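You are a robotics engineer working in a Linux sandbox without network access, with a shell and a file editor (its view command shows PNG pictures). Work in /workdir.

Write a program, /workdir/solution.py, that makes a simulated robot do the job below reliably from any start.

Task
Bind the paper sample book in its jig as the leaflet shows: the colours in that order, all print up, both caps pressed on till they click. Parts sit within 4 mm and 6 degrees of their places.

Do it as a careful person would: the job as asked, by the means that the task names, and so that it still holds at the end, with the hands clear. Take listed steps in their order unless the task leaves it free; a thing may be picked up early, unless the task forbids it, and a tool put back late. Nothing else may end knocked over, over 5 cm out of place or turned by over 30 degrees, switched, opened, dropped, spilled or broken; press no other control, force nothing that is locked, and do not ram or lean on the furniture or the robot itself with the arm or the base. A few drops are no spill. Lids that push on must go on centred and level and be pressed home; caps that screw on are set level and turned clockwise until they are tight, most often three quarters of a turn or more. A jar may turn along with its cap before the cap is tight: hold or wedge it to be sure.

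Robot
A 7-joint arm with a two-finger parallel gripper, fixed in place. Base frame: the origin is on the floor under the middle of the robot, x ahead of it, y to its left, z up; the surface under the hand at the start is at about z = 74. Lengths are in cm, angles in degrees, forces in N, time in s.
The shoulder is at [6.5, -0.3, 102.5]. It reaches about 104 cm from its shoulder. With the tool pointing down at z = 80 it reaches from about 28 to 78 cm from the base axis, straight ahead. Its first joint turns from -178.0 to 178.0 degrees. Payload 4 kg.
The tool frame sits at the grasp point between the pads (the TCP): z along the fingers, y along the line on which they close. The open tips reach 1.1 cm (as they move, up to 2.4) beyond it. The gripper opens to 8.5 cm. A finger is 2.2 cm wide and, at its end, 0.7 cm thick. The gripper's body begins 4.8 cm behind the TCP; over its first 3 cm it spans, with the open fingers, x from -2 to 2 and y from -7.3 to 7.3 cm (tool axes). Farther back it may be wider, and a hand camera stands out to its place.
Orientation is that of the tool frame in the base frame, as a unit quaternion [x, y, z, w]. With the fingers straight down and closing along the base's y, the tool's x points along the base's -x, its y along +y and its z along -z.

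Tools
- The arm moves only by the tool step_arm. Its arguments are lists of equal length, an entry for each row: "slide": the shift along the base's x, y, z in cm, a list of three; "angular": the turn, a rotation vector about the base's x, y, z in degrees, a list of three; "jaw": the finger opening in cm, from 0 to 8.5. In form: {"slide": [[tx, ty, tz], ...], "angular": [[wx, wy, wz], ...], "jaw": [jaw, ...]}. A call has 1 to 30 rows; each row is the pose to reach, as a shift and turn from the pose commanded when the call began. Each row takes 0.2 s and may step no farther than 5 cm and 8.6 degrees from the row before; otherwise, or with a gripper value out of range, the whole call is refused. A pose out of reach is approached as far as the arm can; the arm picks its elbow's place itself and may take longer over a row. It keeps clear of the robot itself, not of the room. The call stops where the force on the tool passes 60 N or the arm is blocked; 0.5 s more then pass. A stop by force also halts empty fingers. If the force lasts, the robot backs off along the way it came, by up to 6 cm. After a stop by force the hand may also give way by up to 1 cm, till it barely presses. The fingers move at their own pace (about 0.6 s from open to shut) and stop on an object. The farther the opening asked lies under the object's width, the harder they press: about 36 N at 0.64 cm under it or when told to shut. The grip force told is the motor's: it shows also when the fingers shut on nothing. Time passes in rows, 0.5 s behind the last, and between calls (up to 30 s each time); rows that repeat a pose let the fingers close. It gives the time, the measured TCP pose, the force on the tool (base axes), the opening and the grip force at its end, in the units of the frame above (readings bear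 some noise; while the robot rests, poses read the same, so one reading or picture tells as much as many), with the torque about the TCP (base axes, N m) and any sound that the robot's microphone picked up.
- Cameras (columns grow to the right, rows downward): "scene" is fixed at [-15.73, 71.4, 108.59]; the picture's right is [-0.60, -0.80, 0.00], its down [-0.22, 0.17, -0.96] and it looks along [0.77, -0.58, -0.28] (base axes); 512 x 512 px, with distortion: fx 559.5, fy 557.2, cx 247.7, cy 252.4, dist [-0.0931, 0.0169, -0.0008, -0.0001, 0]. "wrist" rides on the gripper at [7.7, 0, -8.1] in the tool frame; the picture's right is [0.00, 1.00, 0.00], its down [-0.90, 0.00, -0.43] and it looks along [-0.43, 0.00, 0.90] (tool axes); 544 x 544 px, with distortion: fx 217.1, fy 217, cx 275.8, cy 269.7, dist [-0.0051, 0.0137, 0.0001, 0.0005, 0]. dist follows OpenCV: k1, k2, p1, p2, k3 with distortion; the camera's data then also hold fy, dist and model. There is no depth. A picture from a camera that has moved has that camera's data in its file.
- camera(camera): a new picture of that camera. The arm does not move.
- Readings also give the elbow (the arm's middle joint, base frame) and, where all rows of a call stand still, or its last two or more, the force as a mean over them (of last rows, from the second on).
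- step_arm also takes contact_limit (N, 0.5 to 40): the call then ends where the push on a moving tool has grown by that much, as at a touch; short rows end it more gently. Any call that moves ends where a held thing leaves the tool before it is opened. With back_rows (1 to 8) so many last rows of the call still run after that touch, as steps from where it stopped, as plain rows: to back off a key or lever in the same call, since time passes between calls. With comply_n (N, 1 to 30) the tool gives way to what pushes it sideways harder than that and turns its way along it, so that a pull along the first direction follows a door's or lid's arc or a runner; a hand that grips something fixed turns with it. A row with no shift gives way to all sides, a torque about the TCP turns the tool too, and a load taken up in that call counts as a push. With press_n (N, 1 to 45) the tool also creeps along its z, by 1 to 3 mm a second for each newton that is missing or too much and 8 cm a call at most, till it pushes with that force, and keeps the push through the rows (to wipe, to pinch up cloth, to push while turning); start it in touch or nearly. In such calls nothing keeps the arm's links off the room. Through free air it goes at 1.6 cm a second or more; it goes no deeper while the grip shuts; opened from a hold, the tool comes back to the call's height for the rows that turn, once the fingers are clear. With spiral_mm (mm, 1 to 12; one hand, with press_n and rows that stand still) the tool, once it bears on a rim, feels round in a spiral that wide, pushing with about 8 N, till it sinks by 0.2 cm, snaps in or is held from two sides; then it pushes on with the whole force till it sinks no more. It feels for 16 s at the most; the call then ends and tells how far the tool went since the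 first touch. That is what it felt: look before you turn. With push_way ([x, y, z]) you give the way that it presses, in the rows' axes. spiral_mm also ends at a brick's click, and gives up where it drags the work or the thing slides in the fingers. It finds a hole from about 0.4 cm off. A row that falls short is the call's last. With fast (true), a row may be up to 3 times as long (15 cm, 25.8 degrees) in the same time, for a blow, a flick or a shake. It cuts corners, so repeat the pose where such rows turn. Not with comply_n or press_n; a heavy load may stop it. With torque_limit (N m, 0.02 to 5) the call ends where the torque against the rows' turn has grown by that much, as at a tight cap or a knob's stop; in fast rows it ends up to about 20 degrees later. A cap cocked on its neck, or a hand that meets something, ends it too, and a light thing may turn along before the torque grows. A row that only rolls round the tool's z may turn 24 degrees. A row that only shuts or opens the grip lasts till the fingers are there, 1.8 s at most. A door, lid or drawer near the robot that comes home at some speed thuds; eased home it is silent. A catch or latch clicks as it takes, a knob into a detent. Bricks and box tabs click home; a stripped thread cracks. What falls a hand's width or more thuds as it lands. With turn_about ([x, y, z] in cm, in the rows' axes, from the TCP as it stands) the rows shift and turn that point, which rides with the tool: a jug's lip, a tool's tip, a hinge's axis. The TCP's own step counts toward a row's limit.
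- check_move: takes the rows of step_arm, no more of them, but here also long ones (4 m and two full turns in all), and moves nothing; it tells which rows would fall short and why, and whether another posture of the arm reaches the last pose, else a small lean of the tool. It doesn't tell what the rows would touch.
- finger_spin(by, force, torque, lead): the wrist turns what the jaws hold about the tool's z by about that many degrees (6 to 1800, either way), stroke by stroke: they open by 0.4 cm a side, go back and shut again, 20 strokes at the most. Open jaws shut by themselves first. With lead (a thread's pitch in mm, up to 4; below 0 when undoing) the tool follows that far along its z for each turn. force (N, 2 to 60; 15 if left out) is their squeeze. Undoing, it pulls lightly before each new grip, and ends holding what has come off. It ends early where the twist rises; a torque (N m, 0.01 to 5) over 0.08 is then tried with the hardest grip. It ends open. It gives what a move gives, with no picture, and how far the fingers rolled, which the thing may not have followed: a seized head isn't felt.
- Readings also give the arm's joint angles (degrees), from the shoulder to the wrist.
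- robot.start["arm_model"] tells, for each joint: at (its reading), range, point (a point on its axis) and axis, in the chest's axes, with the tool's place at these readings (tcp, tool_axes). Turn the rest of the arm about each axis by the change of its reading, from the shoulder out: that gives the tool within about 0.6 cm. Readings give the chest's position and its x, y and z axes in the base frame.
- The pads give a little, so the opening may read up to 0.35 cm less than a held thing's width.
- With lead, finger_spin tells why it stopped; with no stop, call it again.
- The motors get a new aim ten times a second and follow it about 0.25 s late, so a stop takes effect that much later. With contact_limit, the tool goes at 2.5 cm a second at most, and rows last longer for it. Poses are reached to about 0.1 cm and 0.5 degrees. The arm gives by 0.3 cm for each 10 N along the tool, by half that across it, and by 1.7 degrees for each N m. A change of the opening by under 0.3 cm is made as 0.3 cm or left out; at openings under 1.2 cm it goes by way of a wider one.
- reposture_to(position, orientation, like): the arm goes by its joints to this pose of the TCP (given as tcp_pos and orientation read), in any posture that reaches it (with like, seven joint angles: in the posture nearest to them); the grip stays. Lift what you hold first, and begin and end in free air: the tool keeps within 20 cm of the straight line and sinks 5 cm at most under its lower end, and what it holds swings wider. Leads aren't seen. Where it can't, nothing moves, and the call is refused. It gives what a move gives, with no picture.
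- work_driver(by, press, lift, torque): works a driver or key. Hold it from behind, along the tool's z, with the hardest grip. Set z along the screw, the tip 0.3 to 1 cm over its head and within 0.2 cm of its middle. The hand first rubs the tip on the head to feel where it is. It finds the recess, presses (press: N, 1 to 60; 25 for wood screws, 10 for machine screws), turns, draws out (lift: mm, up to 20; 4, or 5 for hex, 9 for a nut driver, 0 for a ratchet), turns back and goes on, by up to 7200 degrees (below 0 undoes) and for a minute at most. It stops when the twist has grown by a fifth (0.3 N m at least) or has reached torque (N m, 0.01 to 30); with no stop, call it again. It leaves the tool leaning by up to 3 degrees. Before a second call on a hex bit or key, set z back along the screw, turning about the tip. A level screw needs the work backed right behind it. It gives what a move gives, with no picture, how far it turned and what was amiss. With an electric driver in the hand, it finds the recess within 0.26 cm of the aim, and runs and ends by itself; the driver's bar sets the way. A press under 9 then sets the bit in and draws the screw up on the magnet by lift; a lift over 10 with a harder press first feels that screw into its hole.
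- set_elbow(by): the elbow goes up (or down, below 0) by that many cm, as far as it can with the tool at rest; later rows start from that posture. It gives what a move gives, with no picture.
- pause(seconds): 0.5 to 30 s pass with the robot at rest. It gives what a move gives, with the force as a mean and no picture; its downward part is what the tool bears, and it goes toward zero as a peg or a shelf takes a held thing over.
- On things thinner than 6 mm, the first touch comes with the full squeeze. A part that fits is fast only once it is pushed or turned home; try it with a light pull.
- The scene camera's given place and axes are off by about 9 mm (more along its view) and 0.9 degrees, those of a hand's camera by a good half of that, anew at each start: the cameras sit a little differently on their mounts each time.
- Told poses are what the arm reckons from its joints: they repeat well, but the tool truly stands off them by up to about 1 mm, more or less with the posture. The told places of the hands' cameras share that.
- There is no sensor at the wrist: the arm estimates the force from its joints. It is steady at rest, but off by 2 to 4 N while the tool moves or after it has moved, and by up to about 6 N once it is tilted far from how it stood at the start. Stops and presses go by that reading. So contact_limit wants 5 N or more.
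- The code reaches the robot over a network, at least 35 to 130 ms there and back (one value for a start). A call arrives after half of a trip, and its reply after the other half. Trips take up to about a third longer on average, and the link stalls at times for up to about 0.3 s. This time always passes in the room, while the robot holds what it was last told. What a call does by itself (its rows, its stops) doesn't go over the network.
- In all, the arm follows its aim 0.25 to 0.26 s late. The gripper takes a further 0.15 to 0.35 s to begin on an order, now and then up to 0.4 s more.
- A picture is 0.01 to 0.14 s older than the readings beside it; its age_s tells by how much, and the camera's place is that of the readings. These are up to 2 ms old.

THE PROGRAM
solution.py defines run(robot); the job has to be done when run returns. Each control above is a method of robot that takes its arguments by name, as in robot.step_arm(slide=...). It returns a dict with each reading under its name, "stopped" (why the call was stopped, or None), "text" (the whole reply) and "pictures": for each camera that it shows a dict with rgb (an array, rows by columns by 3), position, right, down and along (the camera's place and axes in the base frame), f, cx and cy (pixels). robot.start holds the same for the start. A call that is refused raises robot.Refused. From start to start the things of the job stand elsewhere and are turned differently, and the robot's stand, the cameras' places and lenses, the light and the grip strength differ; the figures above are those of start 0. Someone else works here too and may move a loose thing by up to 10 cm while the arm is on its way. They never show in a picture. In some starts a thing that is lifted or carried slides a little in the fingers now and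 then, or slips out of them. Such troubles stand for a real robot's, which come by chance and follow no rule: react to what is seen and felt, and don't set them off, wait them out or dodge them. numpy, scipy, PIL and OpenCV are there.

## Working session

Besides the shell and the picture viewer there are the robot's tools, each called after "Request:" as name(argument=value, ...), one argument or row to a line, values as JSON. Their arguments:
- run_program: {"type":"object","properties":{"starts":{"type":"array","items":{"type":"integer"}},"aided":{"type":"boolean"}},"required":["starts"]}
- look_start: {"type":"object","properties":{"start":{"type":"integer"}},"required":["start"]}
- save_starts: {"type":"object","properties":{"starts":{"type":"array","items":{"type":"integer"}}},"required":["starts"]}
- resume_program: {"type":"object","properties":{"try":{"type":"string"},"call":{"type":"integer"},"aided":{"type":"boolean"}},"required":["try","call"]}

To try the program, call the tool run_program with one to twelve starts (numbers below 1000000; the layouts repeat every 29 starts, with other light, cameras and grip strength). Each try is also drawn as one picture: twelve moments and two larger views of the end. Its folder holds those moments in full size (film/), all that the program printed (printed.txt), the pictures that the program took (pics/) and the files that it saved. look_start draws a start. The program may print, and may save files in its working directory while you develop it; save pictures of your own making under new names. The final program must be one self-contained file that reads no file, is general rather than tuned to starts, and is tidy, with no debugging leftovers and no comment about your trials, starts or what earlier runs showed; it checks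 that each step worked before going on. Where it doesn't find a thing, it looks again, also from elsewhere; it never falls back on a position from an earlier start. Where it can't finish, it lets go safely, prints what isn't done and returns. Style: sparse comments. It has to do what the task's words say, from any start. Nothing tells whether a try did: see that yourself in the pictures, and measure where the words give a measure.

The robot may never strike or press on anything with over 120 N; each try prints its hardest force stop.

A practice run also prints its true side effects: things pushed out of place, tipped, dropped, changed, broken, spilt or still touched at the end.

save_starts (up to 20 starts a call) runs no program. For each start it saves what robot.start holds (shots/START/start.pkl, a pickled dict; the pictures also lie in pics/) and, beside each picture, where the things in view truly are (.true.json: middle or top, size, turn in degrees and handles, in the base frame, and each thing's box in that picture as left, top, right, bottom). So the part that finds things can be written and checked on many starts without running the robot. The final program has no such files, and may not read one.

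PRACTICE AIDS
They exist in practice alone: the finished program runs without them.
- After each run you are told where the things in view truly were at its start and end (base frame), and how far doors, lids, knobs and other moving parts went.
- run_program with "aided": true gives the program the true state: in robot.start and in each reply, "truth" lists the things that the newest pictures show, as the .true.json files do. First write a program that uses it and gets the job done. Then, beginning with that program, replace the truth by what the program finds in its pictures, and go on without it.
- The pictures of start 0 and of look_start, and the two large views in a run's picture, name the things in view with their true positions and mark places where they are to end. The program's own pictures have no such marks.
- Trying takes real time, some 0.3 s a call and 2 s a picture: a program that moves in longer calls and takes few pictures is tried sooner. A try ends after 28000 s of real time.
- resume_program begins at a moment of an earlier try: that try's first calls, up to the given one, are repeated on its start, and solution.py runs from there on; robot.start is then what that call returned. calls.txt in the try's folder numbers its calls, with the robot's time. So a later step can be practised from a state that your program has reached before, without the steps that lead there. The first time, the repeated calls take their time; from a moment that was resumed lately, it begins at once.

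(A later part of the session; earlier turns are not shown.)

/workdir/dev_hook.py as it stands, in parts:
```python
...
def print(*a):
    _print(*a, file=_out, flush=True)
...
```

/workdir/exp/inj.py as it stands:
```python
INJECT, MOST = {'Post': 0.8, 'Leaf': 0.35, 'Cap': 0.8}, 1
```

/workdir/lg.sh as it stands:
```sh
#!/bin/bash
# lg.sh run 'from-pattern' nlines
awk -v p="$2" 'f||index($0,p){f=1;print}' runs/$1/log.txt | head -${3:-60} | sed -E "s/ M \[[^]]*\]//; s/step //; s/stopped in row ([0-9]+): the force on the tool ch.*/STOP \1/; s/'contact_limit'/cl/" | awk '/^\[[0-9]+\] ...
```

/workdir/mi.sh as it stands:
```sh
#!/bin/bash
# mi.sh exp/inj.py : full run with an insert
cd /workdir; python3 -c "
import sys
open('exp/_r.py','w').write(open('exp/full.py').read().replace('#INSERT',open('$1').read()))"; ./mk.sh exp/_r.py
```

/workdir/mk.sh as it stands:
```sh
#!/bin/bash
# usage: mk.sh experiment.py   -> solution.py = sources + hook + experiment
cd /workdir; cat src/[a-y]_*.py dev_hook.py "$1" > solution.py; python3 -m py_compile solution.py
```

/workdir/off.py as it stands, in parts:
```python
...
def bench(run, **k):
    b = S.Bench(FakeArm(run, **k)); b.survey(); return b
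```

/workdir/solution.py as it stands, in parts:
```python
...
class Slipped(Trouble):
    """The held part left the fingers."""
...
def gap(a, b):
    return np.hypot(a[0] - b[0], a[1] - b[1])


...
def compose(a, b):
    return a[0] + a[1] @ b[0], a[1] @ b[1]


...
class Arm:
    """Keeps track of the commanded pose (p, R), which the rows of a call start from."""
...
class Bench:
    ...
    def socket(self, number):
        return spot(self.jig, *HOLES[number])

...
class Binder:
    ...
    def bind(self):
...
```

```bash
cd /workdir && cp final_v5.py solution.py; ./lg.sh 048_start149 'resumed' 50 170
```

```text
orange: resumed
[2]  543.4 [54.47, 36.34, 89.58] yaw -44.1 tilt 37.6 F [-0.7, -1.3, 2.5] w 8.51 0.1 q15,66  
s1 [4]  546.4 [56.42, 24.84, 93.45] yaw 26.2 tilt 15.2 F [-2.0, 0.8, 2.1] w 8.51 0.0 q8,45  
s2 [6]  549.7 [64.32, 16.22, 89.55] yaw 96.2 tilt 38.2 F [1.1, 1.1, 2.6] w 8.51 0.0 q6,64  
s3 jig share [ 0.01  0.01 -0.  ] [0.78 0.78]
hang orange [0.35 0.39 0.34 0.34 0.32 0.34 0.41 0.39 0.52 0.52 0.47 0.66 0.76 0.49 0.78 0.65] [-0.06  0.14  3.37] [-15.72   0.13  -1.2 ]
  shown 72 72
=== begin orange 7
[8]  555.5 [68.53, 27.47, 90.5] yaw -70.3 tilt 18.2 F [0.0, 0.6, 1.3] w 7.23 0.1 q0,93  
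[9]  556.9 [62.42, 32.74, 90.57] yaw -91.3 tilt 15.4 F [0.2, -0.7, 0.3] w 7.23 0.0 q-5,100  
s4 confirm orange [63.19 31.14 82.89] [ 0.06  0.06 -0.09] [ 0.29  0.03 -0.05] 0.92
[11]  558.1 [63.14, 32.06, 86.16] yaw -91.3 tilt 15.5 F [0.1, -0.2, 1.5] w 7.23 0.1 q-5,94  
s5 confirm orange [63.18 31.15 82.87] [-0.01  0.01 -0.03] [ 0.19 -0.03  0.01] 0.91
[13]  559.1 [63.15, 32.05, 86.17] yaw -91.3 tilt 15.0 F [-0.1, -0.3, 0.7] w 7.23 0.1 q-5,93  
[14] {cl: 8} 560.9 [63.19, 31.35, 83.67] yaw -91.3 tilt 15.0 F [0.7, 0.1, 0.9] w 7.23 0.1 q-5,88  
[15]  562.8 [63.19, 31.39, 83.71] yaw -91.2 tilt 15.0 F [1.2, 0.1, 1.3] w 5.6 39.8 q-5,88  
[16]  564.4 [63.07, 31.16, 85.17] yaw -90.0 tilt -0.2 F [1.9, -0.3, 1.3] w 5.6 39.7 q-12,72  
s6 held orange [0.01 0.08 0.82] [-0.01  0.08 -0.06] [ 0.26 -0.13 -0.15] 0.98
[18]  565.4 [63.2, 31.16, 85.12] yaw -90.0 tilt -0.3 F [2.0, 0.5, 1.2] w 5.6 40.1 q-12,73  
[19] {cl: 8} 567.4 [63.19, 31.16, 82.47] yaw -90.0 tilt -0.2 F [1.1, -1.2, 2.7] w 5.6 40.9 q-12,70  
lower 80.96149543992397 [0.02 0.01 0.  ] -0.013276765413834823
[20]  569.1 [63.19, 31.17, 82.47] yaw -90.0 tilt -0.2 F [1.1, -1.2, 2.6] w 7.23 0.0 q-12,70  
[21]  570.6 [63.16, 31.13, 85.43] yaw -90.0 tilt -0.2 F [0.8, 0.4, 0.2] w 7.23 0.1 q-12,74  
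[22]  571.8 [63.19, 31.11, 88.49] yaw -90.0 tilt -0.2 F [1.8, -1.5, 1.0] w 7.23 0.1 q-12,78  
s7 hang orange [0.81 0.78 0.85 0.54 0.75 0.44 0.49 0.51 0.5  0.5  0.47 0.51 0.51 0.45 0.33 0.34] [-0.01 -0.01 -0.07] [ 0.52 -0.89 -0.11]
  shown 24 24
=== done orange
finished
lens [-0.37  0.15  0.7  -0.02 -0.31 -0.05 -0.04  0.13 -0.3 ] floor 73.93222208462535
```

```bash
cd /workdir && df -h . | tail -1; du -sh runs; cat > exp/near.py <<'E'

class Done(Exception): pass
_follow, _plans = Arm.follow, {}
def follow(self, poses, jaw=None, **options):
    spy = self.robot; job = spy.job; part = job and job.part
    if isinstance(part, KINDS) and not options and jaw is None and abs(self.opening - part.width) < 0.4:
        if part.name not in _plans:
            rng = spy.rng
            _plans[part.name] = (rng.uniform(0.2, 2.6), rng.uniform(0.4, 1.7)) if rng.random() < 0.3 else (rng.uniform(2.5, 12), 99)
        plan = _plans[part.name]
        if plan and all(p.fitted for p in job.bench.parts[:job.bench.parts.index(part)]):
            b = job.bench
            goal = b.jig[0] if isinstance(part, Leaf) else b.socket((b.caps if isinstance(part, Cap) else b.posts).index(part))
            at = [compose(t, job.held)[0] for t in poses]
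            under = part.plate.height if isinstance(part, Leaf) else 0.6
            hits = [i for i, p in enumerate(at) if gap(p, goal) < plan[0] and p[2] - under < b.tip_z + plan[1]]
            if hits:
                _plans[part.name] = None
                k, old = max(hits[0] - 1, 0), self.jaw
                if k: _follow(self, poses[:k])
                with suppress(Trouble): _follow(self, (poses[k:] + poses[-1:] * 3)[:3], part.width + 1.0)
                with suppress(Trouble): _follow(self, [(self.p, self.R)] * 3, old)
                print('INJECTED', part.name, np.round(plan, 1), at[hits[0]] - goal)
                raise Slipped('dropped on purpose')
    return _follow(self, poses, jaw, **options)
Arm.follow = follow
KINDS = (Leaf,)
def EXPERIMENT(job):
    see_to = job.see_to
    def until(part):
        if isinstance(part, Cap) and Cap not in KINDS: raise Done
        see_to(part)
    job.see_to = until
    with suppress(Done): job.bind()
E
./mi.sh exp/near.py; cp solution.py exp/near_build.py
```

```text
/dev/vda        252G   22G   60G  28% /
21G	runs
```

Request:
run_program(
  starts=[0,1,2,3,4,5,6,7,8,9,10,11],
  aided=true,
)

```text
start 0: the program ran to its end; ended at 1863 s after 1110 calls; force stops 0; side effects: none; picture: runs/049_start0/film.png
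truly, at the start (base frame, cm): binding jig middle [53.5, 16.7, 76.3], turned -96.0 degrees; grey punched board middle [37.5, 25.5, 76.0], turned -45.0 degrees; purple sample pad middle [81.7, -5.2, 76.2], turned -45.0 degrees; blue sample pad middle [39.7, 50.3, 76.2], turned -45.0 degrees; green sample pad middle [77.1, 12.8, 76.2], turned -45.0 degrees; yellow sample pad middle [26.2, 36.8, 76.2], turned -45.0 degrees; orange sample pad middle [70.4, 6.1, 76.2], turned -45.0 degrees; red sample pad middle [44.3, 32.2, 76.2], turned -45.0 degrees; pink sample pad middle [88.5, 1.5, 76.2], turned -45.0 degrees; white sample pad middle [33.0, 43.6, 76.2], turned -45.0 degrees; black title board middle [51.0, 39.0, 76.0], turned -45.0 degrees; brass binding post middle [62.3, 0.1, 79.0], turned -45.0 degrees; brass binding post middle [66.5, -4.2, 79.0], turned -45.0 degrees; brass post cap middle [74.1, -21.8, 74.6], turned -100.0 degrees; brass post cap middle [67.0, 0.0, 75.8], turned 2.0 degrees
truly, at the end (base frame, cm): binding jig middle [53.5, 16.7, 76.3], turned -96.0 degrees; grey punched board middle [53.4, 16.7, 77.5], turned -97.0 degrees; purple sample pad middle [53.4, 16.7, 78.0], turned -97.0 degrees; blue sample pad middle [54.1, 27.4, 79.9], turned -91.0 degrees; green sample pad middle [77.1, 12.8, 76.2], turned -45.0 degrees; yellow sample pad middle [26.2, 36.8, 76.2], turned -45.0 degrees; orange sample pad middle [70.4, 6.1, 76.2], turned -45.0 degrees; red sample pad middle [44.3, 32.2, 76.2], turned -45.0 degrees; pink sample pad middle [88.5, 1.5, 76.2], turned -45.0 degrees; white sample pad middle [33.0, 43.6, 76.2], turned -45.0 degrees; black title board middle [50.9, 39.1, 76.0], turned -46.0 degrees; brass binding post middle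 [55.8, 22.0, 80.6], turned -9.0 degrees; brass binding post middle [52.3, 22.4, 80.6], turned 0.0 degrees; brass post cap middle [74.1, -21.8, 74.6], turned -100.0 degrees; brass post cap middle [67.0, 0.0, 75.8], turned 2.0 degrees; address label middle [15.1, 72.4, 81.6], turned -45.0 degrees
truly, parts that move: brown mailer right inner wall turns from 90 (shut) to 0 (open) degrees: -0 at the start, -0 to -0 on the way, -0 at the end
grey: dropped on purpose
grey: the grey leaf does not go over the posts
purple: dropped on purpose
blue: dropped on purpose
blue: it is not to be found
blue: it is not to be found
blue: it is not to be found
blue: it is not to be found
blue: it is not to be found
blue: it is not to be found
blue: it is not to be found
blue: it is not to be found
blue: it is not to be found
blue: it is not to be found
blue: it is not to be found
blue: it is not to be found
blue: it is not to be found
FAILED it is not to be found

start 1: the program ran to its end; ended at 1648 s after 1113 calls; force stops 0; side effects: none; picture: runs/049_start1/film.png
truly, at the start (base frame, cm): binding jig middle [68.2, 18.9, 76.3], turned -137.0 degrees; grey punched board middle [41.1, 22.0, 76.0], turned -45.0 degrees; purple sample pad middle [85.3, -8.8, 76.2], turned -45.0 degrees; blue sample pad middle [43.2, 46.7, 76.2], turned -45.0 degrees; green sample pad middle [80.7, 9.3, 76.2], turned -45.0 degrees; yellow sample pad middle [29.8, 33.3, 76.2], turned -45.0 degrees; orange sample pad middle [74.0, 2.5, 76.2], turned -45.0 degrees; red sample pad middle [47.8, 28.7, 76.2], turned -45.0 degrees; pink sample pad middle [92.0, -2.1, 76.2], turned -45.0 degrees; white sample pad middle [36.5, 40.0, 76.2], turned -45.0 degrees; black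 title board middle [54.5, 35.4, 76.0], turned -45.0 degrees; brass binding post middle [65.8, -3.5, 79.0], turned -45.0 degrees; brass binding post middle [70.1, -7.7, 79.0], turned -45.0 degrees; brass post cap middle [77.7, -17.6, 75.8], turned 138.0 degrees; brass post cap middle [75.2, -6.3, 75.8], turned 166.0 degrees; sample book board middle [60.9, 15.6, 74.9], turned -45.0 degrees
truly, at the end (base frame, cm): binding jig middle [68.2, 18.9, 76.3], turned -137.0 degrees; grey punched board middle [68.2, 19.0, 77.5], turned -137.0 degrees; purple sample pad middle [68.2, 18.8, 78.0], turned -137.0 degrees; blue sample pad middle [68.3, 18.9, 78.7], turned -137.0 degrees; green sample pad middle [68.3, 18.8, 79.4], turned -137.0 degrees; yellow sample pad middle [68.3, 18.8, 80.1], turned -137.0 degrees; orange sample pad middle [68.3, 18.8, 80.8], turned -136.0 degrees; red sample pad middle [68.3, 18.8, 81.5], turned -137.0 degrees; pink sample pad middle [68.2, 18.9, 82.2], turned -137.0 degrees; white sample pad middle [68.2, 18.9, 82.9], turned -137.0 degrees; black title board middle [68.2, 18.9, 83.4], turned -137.0 degrees; brass binding post middle [71.2, 23.9, 80.6], turned -20.0 degrees; brass binding post middle [73.5, 21.4, 80.6], turned 161.0 degrees; brass post cap middle [77.7, -17.6, 75.8], turned 138.0 degrees; brass post cap middle [75.2, -6.3, 75.8], turned 166.0 degrees; sample book board middle [60.9, 15.6, 74.9], turned -45.0 degrees
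truly, parts that move: brown mailer right inner wall turns from 90 (shut) to 0 (open) degrees: -0 at the start, -0 to -0 on the way, -0 at the end
second post: the post does not go into its socket
grey: dropped on purpose
purple: dropped on purpose
blue: dropped on purpose
green: dropped on purpose
yellow: dropped on purpose
orange: dropped on purpose
red: dropped on purpose
pink: dropped on purpose
white: dropped on purpose
black: dropped on purpose
finished

start 2: the program ran to its end; ended at 1305 s after 876 calls; force stops 0; side effects: none; picture: runs/049_start2/film.png
truly, at the start (base frame, cm): binding jig middle [65.0, 32.2, 76.2], turned -134.0 degrees; grey punched board middle [41.1, 29.1, 76.0], turned -45.0 degrees; purple sample pad middle [85.3, -1.7, 76.2], turned -45.0 degrees; blue sample pad middle [43.2, 53.8, 76.2], turned -45.0 degrees; green sample pad middle [80.7, 16.3, 76.2], turned -45.0 degrees; yellow sample pad middle [29.8, 40.4, 76.2], turned -45.0 degrees; orange sample pad middle [74.0, 9.6, 76.2], turned -45.0 degrees; red sample pad middle [47.8, 35.8, 76.2], turned -45.0 degrees; pink sample pad middle [92.0, 5.0, 76.2], turned -45.0 degrees; white sample pad middle [36.5, 47.1, 76.2], turned -45.0 degrees; black title board middle [54.5, 42.5, 76.0], turned -45.0 degrees; brass binding post middle [65.8, 3.6, 79.0], turned -45.0 degrees; brass binding post middle [70.1, -0.6, 79.0], turned -45.0 degrees; brass post cap middle [60.1, 1.4, 75.8], turned 48.0 degrees; sample book board middle [60.9, 22.7, 74.9], turned -45.0 degrees
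truly, at the end (base frame, cm): binding jig middle [65.0, 32.2, 76.2], turned -134.0 degrees; grey punched board middle [65.1, 32.3, 77.4], turned -134.0 degrees; purple sample pad middle [65.1, 32.3, 77.9], turned -134.0 degrees; blue sample pad middle [65.1, 32.2, 78.6], turned -134.0 degrees; green sample pad middle [65.0, 32.2, 79.3], turned -134.0 degrees; yellow sample pad middle [65.2, 32.1, 80.0], turned -132.0 degrees; orange sample pad middle [65.1, 32.2, 80.7], turned -134.0 degrees; red sample pad middle [65.1, 32.2, 81.4], turned -134.0 degrees; pink sample pad middle [65.0, 32.2, 82.1], turned -134.0 degrees; white sample pad middle [65.0, 32.2, 82.8], turned -134.0 degrees; black title board middle [65.1, 32.2, 83.3], turned -134.0 degrees; brass binding post middle [67.7, 37.4, 80.4], turned -17.0 degrees; brass binding post middle [70.2, 35.0, 80.4], turned 1.0 degrees; brass post cap middle [60.1, 1.4, 75.8], turned 48.0 degrees; sample book board middle [60.9, 22.7, 74.9], turned -45.0 degrees; sample book leaflet middle [89.3, 47.3, 87.3], turned -46.0 degrees
truly, parts that move: brown mailer right inner wall turns from 90 (shut) to 0 (open) degrees: -0 at the start, -0 to -0 on the way, -0 at the end
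grey: dropped on purpose
purple: dropped on purpose
blue: dropped on purpose
green: dropped on purpose
yellow: dropped on purpose
orange: dropped on purpose
red: dropped on purpose
pink: dropped on purpose
white: dropped on purpose
black: it is not where it was
black: dropped on purpose
finished

start 3: the program ran to its end; ended at 3491 s after 2116 calls; force stops 0; side effects: none; picture: runs/049_start3/film.png
truly, at the start (base frame, cm): binding jig middle [58.2, 32.5, 76.3], turned 40.0 degrees; grey punched board middle [37.5, 32.6, 76.0], turned -45.0 degrees; purple sample pad middle [81.7, 1.8, 76.2], turned -45.0 degrees; blue sample pad middle [39.7, 57.3, 76.2], turned -45.0 degrees; green sample pad middle [77.1, 19.9, 76.2], turned -45.0 degrees; yellow sample pad middle [26.2, 43.9, 76.2], turned -45.0 degrees; orange sample pad middle [70.4, 13.2, 76.2], turned -45.0 degrees; red sample pad middle [44.3, 39.3, 76.2], turned -45.0 degrees; pink sample pad middle [88.5, 8.6, 76.2], turned -45.0 degrees; white sample pad middle [33.0, 50.6, 76.2], turned -45.0 degrees; black title board middle [51.0, 46.0, 76.0], turned -45.0 degrees; brass binding post middle [62.3, 7.1, 79.0], turned -45.0 degrees; brass binding post middle [66.5, 2.9, 79.0], turned -45.0 degrees; brass post cap middle [74.7, 29.8, 75.8], turned 155.0 degrees; brass post cap middle [54.1, 14.8, 75.8], turned -93.0 degrees; sample book board middle [57.3, 26.2, 74.9], turned -45.0 degrees
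truly, at the end (base frame, cm): binding jig middle [58.2, 32.4, 76.3], turned 40.0 degrees; grey punched board middle [58.1, 32.5, 77.5], turned 41.0 degrees; purple sample pad middle [58.2, 32.5, 78.0], turned 41.0 degrees; blue sample pad middle [58.2, 32.5, 78.7], turned 41.0 degrees; green sample pad middle [58.1, 32.5, 79.4], turned 41.0 degrees; yellow sample pad middle [58.2, 32.4, 80.1], turned 40.0 degrees; orange sample pad middle [58.3, 32.3, 80.8], turned 39.0 degrees; red sample pad middle [58.2, 32.5, 81.5], turned 40.0 degrees; pink sample pad middle [58.2, 32.5, 82.2], turned 41.0 degrees; white sample pad middle [55.3, 40.2, 75.5], turned 45.0 degrees; black title board middle [48.9, 50.1, 76.0], turned -67.0 degrees; brass binding post middle [52.9, 30.2, 80.6], turned -58.0 degrees; brass binding post middle [55.1, 27.6, 80.6], turned -20.0 degrees; brass post cap middle [74.7, 30.0, 75.8], turned 155.0 degrees; brass post cap middle [54.1, 14.8, 75.8], turned -93.0 degrees; sample book board middle [57.3, 26.3, 74.9], turned -45.0 degrees
truly, parts that move: brown mailer right inner wall turns from 90 (shut) to 0 (open) degrees: -0 at the start, -0 to -0 on the way, -0 at the end
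second post: it slipped out of the fingers
grey: dropped on purpose
grey: it is not where it was
grey: it is not where it was
grey: it is not where it was
purple: it slipped out of the fingers
purple: dropped on purpose
blue: dropped on purpose
green: dropped on purpose
yellow: it slipped out of the fingers
yellow: dropped on purpose
orange: it slipped out of the fingers
red: dropped on purpose
pink: it slipped out of the fingers
pink: it slipped out of the fingers
white: dropped on purpose
white: there is no way to grip it
white: there is no way to grip it
white: there is no way to grip it
white: there is no way to grip it
white: there is no way to grip it
white: there is no way to grip it
white: there is no way to grip it
white: there is no way to grip it
white: there is no way to grip it
white: there is no way to grip it
white: there is no way to grip it
white: there is no way to grip it
white: there is no way to grip it
FAILED there is no way to grip it

start 4: the program ran to its end; ended at 1614 s after 1063 calls; force stops 0; side effects: none; picture: runs/049_start4/film.png
truly, at the start (base frame, cm): binding jig middle [63.1, 31.2, 76.3], turned 90.0 degrees; grey punched board middle [37.5, 32.6, 76.0], turned -45.0 degrees; purple sample pad middle [81.7, 1.8, 76.2], turned -45.0 degrees; blue sample pad middle [39.7, 57.3, 76.2], turned -45.0 degrees; green sample pad middle [77.1, 19.9, 76.2], turned -45.0 degrees; yellow sample pad middle [26.2, 43.9, 76.2], turned -45.0 degrees; orange sample pad middle [70.4, 13.2, 76.2], turned -45.0 degrees; red sample pad middle [44.3, 39.3, 76.2], turned -45.0 degrees; pink sample pad middle [88.5, 8.6, 76.2], turned -45.0 degrees; white sample pad middle [33.0, 50.6, 76.2], turned -45.0 degrees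; black title board middle [51.0, 46.0, 76.0], turned -45.0 degrees; brass binding post middle [62.3, 7.1, 79.0], turned -45.0 degrees; brass binding post middle [66.5, 2.9, 79.0], turned -45.0 degrees; brass post cap middle [52.8, 15.6, 75.8], turned 170.0 degrees; brass post cap middle [63.6, -2.3, 75.8], turned 81.0 degrees; sample book board middle [57.3, 26.2, 74.9], turned -45.0 degrees
truly, at the end (base frame, cm): binding jig middle [63.1, 31.2, 76.3], turned 90.0 degrees; grey punched board middle [63.2, 31.3, 77.5], turned 90.0 degrees; purple sample pad middle [63.2, 31.2, 78.0], turned 90.0 degrees; blue sample pad middle [63.2, 31.2, 78.7], turned 90.0 degrees; green sample pad middle [63.2, 31.2, 79.4], turned 90.0 degrees; yellow sample pad middle [63.2, 31.2, 80.1], turned 90.0 degrees; orange sample pad middle [63.2, 31.2, 80.8], turned 90.0 degrees; red sample pad middle [63.2, 31.2, 81.5], turned 90.0 degrees; pink sample pad middle [63.2, 31.2, 82.2], turned 90.0 degrees; white sample pad middle [63.2, 31.2, 82.9], turned 90.0 degrees; black title board middle [63.2, 31.2, 83.4], turned 90.0 degrees; brass binding post middle [61.5, 25.6, 80.6], turned 3.0 degrees; brass binding post middle [64.9, 25.7, 80.6], turned 6.0 degrees; brass post cap middle [52.8, 15.6, 75.8], turned 170.0 degrees; brass post cap middle [63.6, -2.3, 75.8], turned 81.0 degrees; sample book board middle [57.3, 26.2, 74.9], turned -45.0 degrees
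grey: dropped on purpose
purple: dropped on purpose
blue: dropped on purpose
green: dropped on purpose
yellow: dropped on purpose
orange: dropped on purpose
red: dropped on purpose
pink: dropped on purpose
white: dropped on purpose
black: dropped on purpose
finished

start 5: the program ran to its end; ended at 1466 s after 906 calls; force stops 0; side effects: none; picture: runs/049_start5/film.png
truly, at the start (base frame, cm): binding jig middle [57.9, 38.7, 76.3], turned -151.0 degrees; grey punched board middle [30.5, 39.7, 76.0], turned -45.0 degrees; purple sample pad middle [74.7, 8.9, 76.2], turned -45.0 degrees; blue sample pad middle [32.6, 64.4, 76.2], turned -45.0 degrees; green sample pad middle [70.1, 26.9, 76.2], turned -45.0 degrees; yellow sample pad middle [19.2, 51.0, 76.2], turned -45.0 degrees; orange sample pad middle [63.4, 20.2, 76.2], turned -45.0 degrees; red sample pad middle [37.2, 46.4, 76.2], turned -45.0 degrees; pink sample pad middle [81.4, 15.6, 76.2], turned -45.0 degrees; white sample pad middle [25.9, 57.7, 76.2], turned -45.0 degrees; black title board middle [43.9, 53.1, 76.0], turned -45.0 degrees; brass binding post middle [55.2, 14.2, 79.0], turned -45.0 degrees; brass binding post middle [59.5, 10.0, 79.0], turned -45.0 degrees; brass post cap middle [61.5, -2.7, 74.8], turned 121.0 degrees; brass post cap middle [34.3, 23.8, 74.6], turned -106.0 degrees; sample book board middle [50.3, 33.3, 74.9], turned -45.0 degrees
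truly, at the end (base frame, cm): binding jig middle [57.9, 38.7, 76.3], turned -151.0 degrees; grey punched board middle [57.8, 38.8, 77.5], turned -152.0 degrees; purple sample pad middle [57.9, 38.7, 78.0], turned -152.0 degrees; blue sample pad middle [57.9, 38.9, 78.7], turned -152.0 degrees; green sample pad middle [57.9, 38.8, 79.4], turned -152.0 degrees; yellow sample pad middle [58.0, 38.7, 80.1], turned -150.0 degrees; orange sample pad middle [57.9, 38.7, 80.8], turned -150.0 degrees; red sample pad middle [57.9, 38.6, 81.5], turned -151.0 degrees; pink sample pad middle [58.0, 38.7, 82.2], turned -151.0 degrees; white sample pad middle [58.0, 38.6, 82.9], turned -150.0 degrees; black title board middle [57.9, 38.7, 83.4], turned -150.0 degrees; brass binding post middle [63.6, 39.9, 80.6], turned -71.0 degrees; brass binding post middle [61.9, 42.9, 80.6], turned -17.0 degrees; brass post cap middle [61.5, -2.7, 74.8], turned 121.0 degrees; brass post cap middle [34.3, 23.8, 74.6], turned -106.0 degrees; sample book board middle [50.3, 33.3, 74.9], turned -45.0 degrees
grey: dropped on purpose
purple: dropped on purpose
blue: dropped on purpose
blue: it slipped out of the fingers
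green: dropped on purpose
yellow: dropped on purpose
orange: dropped on purpose
red: dropped on purpose
pink: dropped on purpose
white: dropped on purpose
black: dropped on purpose
finished

start 6: the program ran to its end; ended at 2321 s after 1559 calls; force stops 0; side effects: sample pink is still touched; picture: runs/049_start6/film.png
truly, at the start (base frame, cm): binding jig middle [59.8, 30.1, 76.3], turned 11.0 degrees; grey punched board middle [41.1, 36.1, 76.0], turned -45.0 degrees; purple sample pad middle [85.3, 5.4, 76.2], turned -45.0 degrees; blue sample pad middle [43.2, 60.9, 76.2], turned -45.0 degrees; green sample pad middle [80.7, 23.4, 76.2], turned -45.0 degrees; yellow sample pad middle [29.8, 47.4, 76.2], turned -45.0 degrees; orange sample pad middle [74.0, 16.7, 76.2], turned -45.0 degrees; red sample pad middle [47.8, 42.9, 76.2], turned -45.0 degrees; pink sample pad middle [92.0, 12.1, 76.2], turned -45.0 degrees; white sample pad middle [36.5, 54.2, 76.2], turned -45.0 degrees; black title board middle [54.5, 49.6, 76.0], turned -45.0 degrees; brass binding post middle [65.8, 10.7, 79.0], turned -45.0 degrees; brass binding post middle [70.1, 6.4, 79.0], turned -45.0 degrees; brass post cap middle [84.7, -10.9, 74.8], turned 43.0 degrees; brass post cap middle [74.7, -9.9, 74.6], turned -45.0 degrees; sample book board middle [60.9, 29.8, 74.9], turned -45.0 degrees
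truly, at the end (base frame, cm): binding jig middle [58.7, 29.6, 76.3], turned 14.0 degrees; grey punched board middle [58.8, 29.7, 77.5], turned 14.0 degrees; purple sample pad middle [58.8, 29.7, 78.0], turned 14.0 degrees; blue sample pad middle [58.8, 29.8, 78.7], turned 14.0 degrees; green sample pad middle [58.8, 29.7, 79.4], turned 15.0 degrees; yellow sample pad middle [58.7, 29.8, 80.1], turned 15.0 degrees; orange sample pad middle [58.7, 29.8, 80.8], turned 15.0 degrees; red sample pad middle [58.7, 29.8, 81.5], turned 15.0 degrees; pink sample pad middle [62.1, 30.3, 86.4], turned 10.0 degrees; white sample pad middle [36.5, 54.2, 76.2], turned -45.0 degrees; black title board middle [54.5, 49.6, 76.0], turned -45.0 degrees; brass binding post middle [53.8, 26.7, 80.6], turned -30.0 degrees; brass binding post middle [53.0, 30.0, 80.6], turned 7.0 degrees; brass post cap middle [84.7, -10.9, 74.8], turned 43.0 degrees; brass post cap middle [74.7, -9.9, 74.6], turned -45.0 degrees; sample book board middle [60.9, 29.8, 74.9], turned -45.0 degrees
truly, parts that move: brown mailer right inner wall turns from 90 (shut) to 0 (open) degrees: -0 at the start, -0 to -0 on the way, -0 at the end
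grey: dropped on purpose
purple: dropped on purpose
blue: dropped on purpose
green: dropped on purpose
yellow: dropped on purpose
orange: dropped on purpose
red: dropped on purpose
red: there is no way to grip it
pink: dropped on purpose
pink: the posts are not where they were
pink: the posts are not where they were
pink: the posts are not where they were
pink: the posts are not where they were
pink: the posts are not where they were
pink: the posts are not where they were
pink: the posts are not where they were
pink: the posts are not where they were
pink: the posts are not where they were
pink: the posts are not where they were
pink: the posts are not where they were
pink: the posts are not where they were
pink: the posts are not where they were
FAILED the posts are not where they were

start 7: the program ran to its end; ended at 1835 s after 914 calls; force stops 0; side effects: none; picture: runs/049_start7/film.png
truly, at the start (base frame, cm): binding jig middle [60.4, 24.3, 76.3], turned -167.0 degrees; grey punched board middle [41.1, 29.1, 76.0], turned -45.0 degrees; purple sample pad middle [85.3, -1.7, 76.2], turned -45.0 degrees; blue sample pad middle [43.2, 53.8, 76.2], turned -45.0 degrees; green sample pad middle [80.7, 16.3, 76.2], turned -45.0 degrees; yellow sample pad middle [29.8, 40.4, 76.2], turned -45.0 degrees; orange sample pad middle [74.0, 9.6, 76.2], turned -45.0 degrees; red sample pad middle [47.8, 35.8, 76.2], turned -45.0 degrees; pink sample pad middle [92.0, 5.0, 76.2], turned -45.0 degrees; white sample pad middle [36.5, 47.1, 76.2], turned -45.0 degrees; black title board middle [54.5, 42.5, 76.0], turned -45.0 degrees; brass binding post middle [65.8, 3.6, 79.0], turned -45.0 degrees; brass binding post middle [70.1, -0.6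, 79.0], turned -45.0 degrees; brass post cap middle [76.7, -0.3, 75.8], turned 0.0 degrees; brass post cap middle [62.0, 8.8, 75.8], turned 62.0 degrees; sample book board middle [60.9, 22.7, 74.9], turned -45.0 degrees
truly, at the end (base frame, cm): binding jig middle [60.4, 24.3, 76.3], turned -167.0 degrees; grey punched board middle [59.9, 24.2, 81.1], turned -166.0 degrees; purple sample pad middle [85.3, -1.7, 76.2], turned -45.0 degrees; blue sample pad middle [43.2, 53.8, 76.2], turned -45.0 degrees; green sample pad middle [80.7, 16.3, 76.2], turned -45.0 degrees; yellow sample pad middle [29.8, 40.4, 76.2], turned -45.0 degrees; orange sample pad middle [74.0, 9.6, 76.2], turned -45.0 degrees; red sample pad middle [47.8, 35.8, 76.2], turned -45.0 degrees; pink sample pad middle [92.0, 5.0, 76.2], turned -45.0 degrees; white sample pad middle [36.5, 47.1, 76.2], turned -45.0 degrees; black title board middle [54.5, 42.5, 76.0], turned -45.0 degrees; brass binding post middle [65.4, 27.2, 80.6], turned -24.0 degrees; brass binding post middle [66.2, 24.0, 80.6], turned 7.0 degrees; brass post cap middle [76.7, -0.3, 75.8], turned 0.0 degrees; brass post cap middle [62.0, 8.8, 75.8], turned 62.0 degrees; sample book board middle [60.9, 22.7, 74.9], turned -45.0 degrees
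grey: dropped on purpose
grey: it is not to be found
grey: it is not to be found
grey: it is not to be found
grey: it is not to be found
grey: it is not to be found
grey: it is not to be found
grey: it is not to be found
grey: it is not to be found
grey: it is not to be found
grey: it is not to be found
grey: it is not to be found
grey: it is not to be found
grey: it is not to be found
FAILED it is not to be found

start 8: the program ran to its end; ended at 1201 s after 790 calls; force stops 0; side effects: none; picture: runs/049_start8/film.png
truly, at the start (base frame, cm): binding jig middle [47.7, 23.3, 76.3], turned -133.0 degrees; grey punched board middle [30.5, 39.7, 76.0], turned -45.0 degrees; purple sample pad middle [74.7, 8.9, 76.2], turned -45.0 degrees; blue sample pad middle [32.6, 64.4, 76.2], turned -45.0 degrees; green sample pad middle [70.1, 26.9, 76.2], turned -45.0 degrees; yellow sample pad middle [19.2, 51.0, 76.2], turned -45.0 degrees; orange sample pad middle [63.4, 20.2, 76.2], turned -45.0 degrees; red sample pad middle [37.2, 46.4, 76.2], turned -45.0 degrees; pink sample pad middle [81.4, 15.6, 76.2], turned -45.0 degrees; white sample pad middle [25.9, 57.7, 76.2], turned -45.0 degrees; black title board middle [43.9, 53.1, 76.0], turned -45.0 degrees; brass binding post middle [55.2, 14.2, 79.0], turned -45.0 degrees; brass binding post middle [59.5, 10.0, 79.0], turned -45.0 degrees; brass post cap middle [79.0, 29.4, 74.8], turned -51.0 degrees; brass post cap middle [57.0, 4.1, 75.8], turned -54.0 degrees
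truly, at the end (base frame, cm): binding jig middle [47.7, 23.3, 76.3], turned -133.0 degrees; grey punched board middle [47.7, 23.3, 77.5], turned -132.0 degrees; purple sample pad middle [47.8, 23.2, 78.0], turned -132.0 degrees; blue sample pad middle [47.6, 23.3, 78.7], turned -133.0 degrees; green sample pad middle [47.6, 23.3, 79.4], turned -133.0 degrees; yellow sample pad middle [47.5, 23.5, 80.1], turned -135.0 degrees; orange sample pad middle [47.8, 23.2, 80.8], turned -131.0 degrees; red sample pad middle [47.6, 23.3, 81.5], turned -134.0 degrees; pink sample pad middle [47.6, 23.4, 82.2], turned -134.0 degrees; white sample pad middle [47.6, 23.3, 82.9], turned -133.0 degrees; black title board middle [47.7, 23.3, 83.4], turned -134.0 degrees; brass binding post middle [52.7, 26.2, 80.6], turned -61.0 degrees; brass binding post middle [50.2, 28.5, 80.6], turned -23.0 degrees; brass post cap middle [79.0, 29.4, 74.8], turned -51.0 degrees; brass post cap middle [57.0, 4.1, 75.8], turned -54.0 degrees; sample book board middle [50.3, 33.3, 74.9], turned -45.0 degrees
grey: dropped on purpose
purple: dropped on purpose
blue: dropped on purpose
green: dropped on purpose
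yellow: dropped on purpose
orange: dropped on purpose
red: dropped on purpose
pink: dropped on purpose
white: dropped on purpose
black: dropped on purpose
finished

start 9: the program ran to its end; ended at 1204 s after 782 calls; force stops 0; side effects: none; picture: runs/049_start9/film.png
truly, at the start (base frame, cm): binding jig middle [68.5, 29.1, 76.2], turned -136.0 degrees; grey punched board middle [37.5, 32.6, 76.0], turned -45.0 degrees; purple sample pad middle [81.7, 1.8, 76.2], turned -45.0 degrees; blue sample pad middle [39.7, 57.3, 76.2], turned -45.0 degrees; green sample pad middle [77.1, 19.9, 76.2], turned -45.0 degrees; yellow sample pad middle [26.2, 43.9, 76.2], turned -45.0 degrees; orange sample pad middle [70.4, 13.2, 76.2], turned -45.0 degrees; red sample pad middle [44.3, 39.3, 76.2], turned -45.0 degrees; pink sample pad middle [88.5, 8.6, 76.2], turned -45.0 degrees; white sample pad middle [33.0, 50.6, 76.2], turned -45.0 degrees; black title board middle [51.0, 46.0, 76.0], turned -45.0 degrees; brass binding post middle [62.3, 7.1, 79.0], turned -45.0 degrees; brass binding post middle [66.5, 2.9, 79.0], turned -45.0 degrees; brass post cap middle [48.5, 15.3, 75.8], turned 10.0 degrees; brass post cap middle [52.8, 18.0, 75.8], turned 138.0 degrees; sample book board middle [57.3, 26.2, 74.9], turned -45.0 degrees
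truly, at the end (base frame, cm): binding jig middle [68.5, 29.1, 76.2], turned -136.0 degrees; grey punched board middle [68.5, 29.1, 77.4], turned -136.0 degrees; purple sample pad middle [68.5, 29.2, 77.9], turned -135.0 degrees; blue sample pad middle [68.5, 29.2, 78.6], turned -136.0 degrees; green sample pad middle [68.5, 29.2, 79.3], turned -136.0 degrees; yellow sample pad middle [68.6, 29.2, 80.0], turned -136.0 degrees; orange sample pad middle [68.6, 29.1, 80.7], turned -135.0 degrees; red sample pad middle [68.4, 29.4, 81.4], turned -138.0 degrees; pink sample pad middle [68.6, 29.2, 82.1], turned -136.0 degrees; white sample pad middle [68.5, 29.2, 82.8], turned -136.0 degrees; black title board middle [68.7, 29.1, 83.3], turned -134.0 degrees; brass binding post middle [71.4, 34.3, 80.4], turned -20.0 degrees; brass binding post middle [73.7, 31.8, 80.4], turned 6.0 degrees; brass post cap middle [48.5, 15.3, 75.8], turned 10.0 degrees; brass post cap middle [52.8, 18.0, 75.8], turned 138.0 degrees; sample book board middle [57.3, 26.2, 74.9], turned -45.0 degrees
grey: dropped on purpose
purple: dropped on purpose
blue: dropped on purpose
green: dropped on purpose
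yellow: dropped on purpose
orange: dropped on purpose
orange: it is not where it was
red: dropped on purpose
pink: dropped on purpose
white: dropped on purpose
black: dropped on purpose
finished

start 10: the program ran to its end; ended at 2942 s after 1763 calls; force stops 0; side effects: none; picture: runs/049_start10/film.png
truly, at the start (base frame, cm): binding jig middle [46.1, 27.2, 76.3], turned 8.0 degrees; grey punched board middle [30.5, 39.7, 76.0], turned -45.0 degrees; purple sample pad middle [74.7, 8.9, 76.2], turned -45.0 degrees; blue sample pad middle [32.6, 64.4, 76.2], turned -45.0 degrees; green sample pad middle [70.1, 26.9, 76.2], turned -45.0 degrees; yellow sample pad middle [19.2, 51.0, 76.2], turned -45.0 degrees; orange sample pad middle [63.4, 20.2, 76.2], turned -45.0 degrees; red sample pad middle [37.2, 46.4, 76.2], turned -45.0 degrees; pink sample pad middle [81.4, 15.6, 76.2], turned -45.0 degrees; white sample pad middle [25.9, 57.7, 76.2], turned -45.0 degrees; black title board middle [43.9, 53.1, 76.0], turned -45.0 degrees; brass binding post middle [55.2, 14.2, 79.0], turned -45.0 degrees; brass binding post middle [59.5, 10.0, 79.0], turned -45.0 degrees; brass post cap middle [50.7, 11.4, 75.8], turned -139.0 degrees; brass post cap middle [68.4, -4.8, 75.8], turned -41.0 degrees
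truly, at the end (base frame, cm): binding jig middle [45.8, 27.3, 76.3], turned 8.0 degrees; grey punched board middle [45.8, 27.1, 77.5], turned 6.0 degrees; purple sample pad middle [45.7, 27.4, 78.0], turned 8.0 degrees; blue sample pad middle [45.7, 27.4, 78.7], turned 8.0 degrees; green sample pad middle [45.8, 27.3, 79.4], turned 8.0 degrees; yellow sample pad middle [45.7, 27.3, 80.1], turned 8.0 degrees; orange sample pad middle [45.8, 27.4, 80.8], turned 8.0 degrees; red sample pad middle [38.8, 38.3, 75.5], turned 45.0 degrees; pink sample pad middle [81.1, 15.8, 76.2], turned -45.0 degrees; white sample pad middle [25.5, 57.8, 76.2], turned -45.0 degrees; black title board middle [43.6, 53.3, 76.0], turned -45.0 degrees; brass binding post middle [40.0, 28.3, 80.6], turned -7.0 degrees; brass binding post middle [40.5, 24.9, 80.6], turned -21.0 degrees; brass post cap middle [50.4, 11.6, 75.8], turned -139.0 degrees; brass post cap middle [68.1, -4.6, 75.8], turned -41.0 degrees; sample book board middle [49.9, 33.5, 74.9], turned -45.0 degrees
grey: dropped on purpose
purple: dropped on purpose
blue: dropped on purpose
green: dropped on purpose
yellow: dropped on purpose
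orange: dropped on purpose
red: dropped on purpose
red: something is in the way of the fingers
red: something is in the way of the fingers
red: there is no way to grip it
red: there is no way to grip it
red: there is no way to grip it
red: there is no way to grip it
red: there is no way to grip it
red: there is no way to grip it
red: there is no way to grip it
red: there is no way to grip it
red: there is no way to grip it
red: there is no way to grip it
red: there is no way to grip it
FAILED there is no way to grip it

start 11: the program ran to its end; ended at 1751 s after 1087 calls; force stops 0; side effects: none; picture: runs/049_start11/film.png
truly, at the start (base frame, cm): binding jig middle [40.2, 23.3, 76.3], turned -90.0 degrees; grey punched board middle [26.9, 36.1, 76.0], turned -45.0 degrees; purple sample pad middle [71.1, 5.4, 76.2], turned -45.0 degrees; blue sample pad middle [29.1, 60.9, 76.2], turned -45.0 degrees; green sample pad middle [66.5, 23.4, 76.2], turned -45.0 degrees; yellow sample pad middle [15.6, 47.4, 76.2], turned -45.0 degrees; orange sample pad middle [59.8, 16.7, 76.2], turned -45.0 degrees; red sample pad middle [33.7, 42.9, 76.2], turned -45.0 degrees; pink sample pad middle [77.9, 12.1, 76.2], turned -45.0 degrees; white sample pad middle [22.3, 54.2, 76.2], turned -45.0 degrees; black title board middle [40.4, 49.6, 76.0], turned -45.0 degrees; brass binding post middle [51.7, 10.7, 79.0], turned -45.0 degrees; brass binding post middle [55.9, 6.4, 79.0], turned -45.0 degrees; brass post cap middle [64.9, -8.1, 75.8], turned -14.0 degrees; brass post cap middle [74.8, -6.7, 74.8], turned -122.0 degrees
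truly, at the end (base frame, cm): binding jig middle [40.2, 23.3, 76.3], turned -90.0 degrees; grey punched board middle [40.2, 23.3, 77.5], turned -90.0 degrees; purple sample pad middle [40.2, 23.3, 78.0], turned -91.0 degrees; blue sample pad middle [40.2, 23.3, 78.7], turned -91.0 degrees; green sample pad middle [40.3, 23.3, 79.4], turned -90.0 degrees; yellow sample pad middle [40.1, 23.3, 80.1], turned -91.0 degrees; orange sample pad middle [40.2, 23.3, 80.8], turned -90.0 degrees; red sample pad middle [40.2, 23.3, 81.5], turned -90.0 degrees; pink sample pad middle [40.2, 23.3, 82.2], turned -90.0 degrees; white sample pad middle [40.2, 23.3, 82.9], turned -91.0 degrees; black title board middle [40.2, 23.3, 83.4], turned -90.0 degrees; brass binding post middle [42.0, 28.8, 80.6], turned -6.0 degrees; brass binding post middle [38.6, 28.9, 80.6], turned -10.0 degrees; brass post cap middle [64.9, -8.1, 75.8], turned -14.0 degrees; sample book board middle [46.7, 29.8, 74.9], turned -45.0 degrees
grey: dropped on purpose
purple: dropped on purpose
blue: dropped on purpose
green: dropped on purpose
yellow: dropped on purpose
orange: it is not where it was
orange: dropped on purpose
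orange: something is in the way of the fingers
red: dropped on purpose
pink: dropped on purpose
white: dropped on purpose
black: dropped on purpose
finished
```

```bash
cd /workdir && cp final_v5.py solution.py
```

```text
(no output)
```

```bash
cd /workdir; cmp solution.py final_v5.py; grep -c INJECTED runs/049*/log.txt | tr '\n' ' '; python3 -c "
import cv2, numpy as np
rows=[]
for s in (0,3,6,7,10):
    im=cv2.imread(f'runs/049_start{s}/film.png')[600:1000]
    t=np.hstack([im[:,120:520],im[:,760:1160]]); cv2.putText(t,str(s),(5,25),0,0.9,(0,0,255),2); rows.append(t)
rows.append(np.zeros_like(rows[0]))
cv2.imwrite('/tmp/m.png',np.vstack([np.hstack(rows[i:i+2]) for i in (0,2,4)]))"
```

```text
runs/049_start0/log.txt:3 runs/049_start1/log.txt:10 runs/049_start10/log.txt:7 runs/049_start11/log.txt:10 runs/049_start2/log.txt:10 runs/049_start3/log.txt:7 runs/049_start4/log.txt:10 runs/049_start5/log.txt:10 runs/049_start6/log.txt:8 runs/049_start7/log.txt:1 runs/049_start8/log.txt:10 runs/049_start9/log.txt:10 
```

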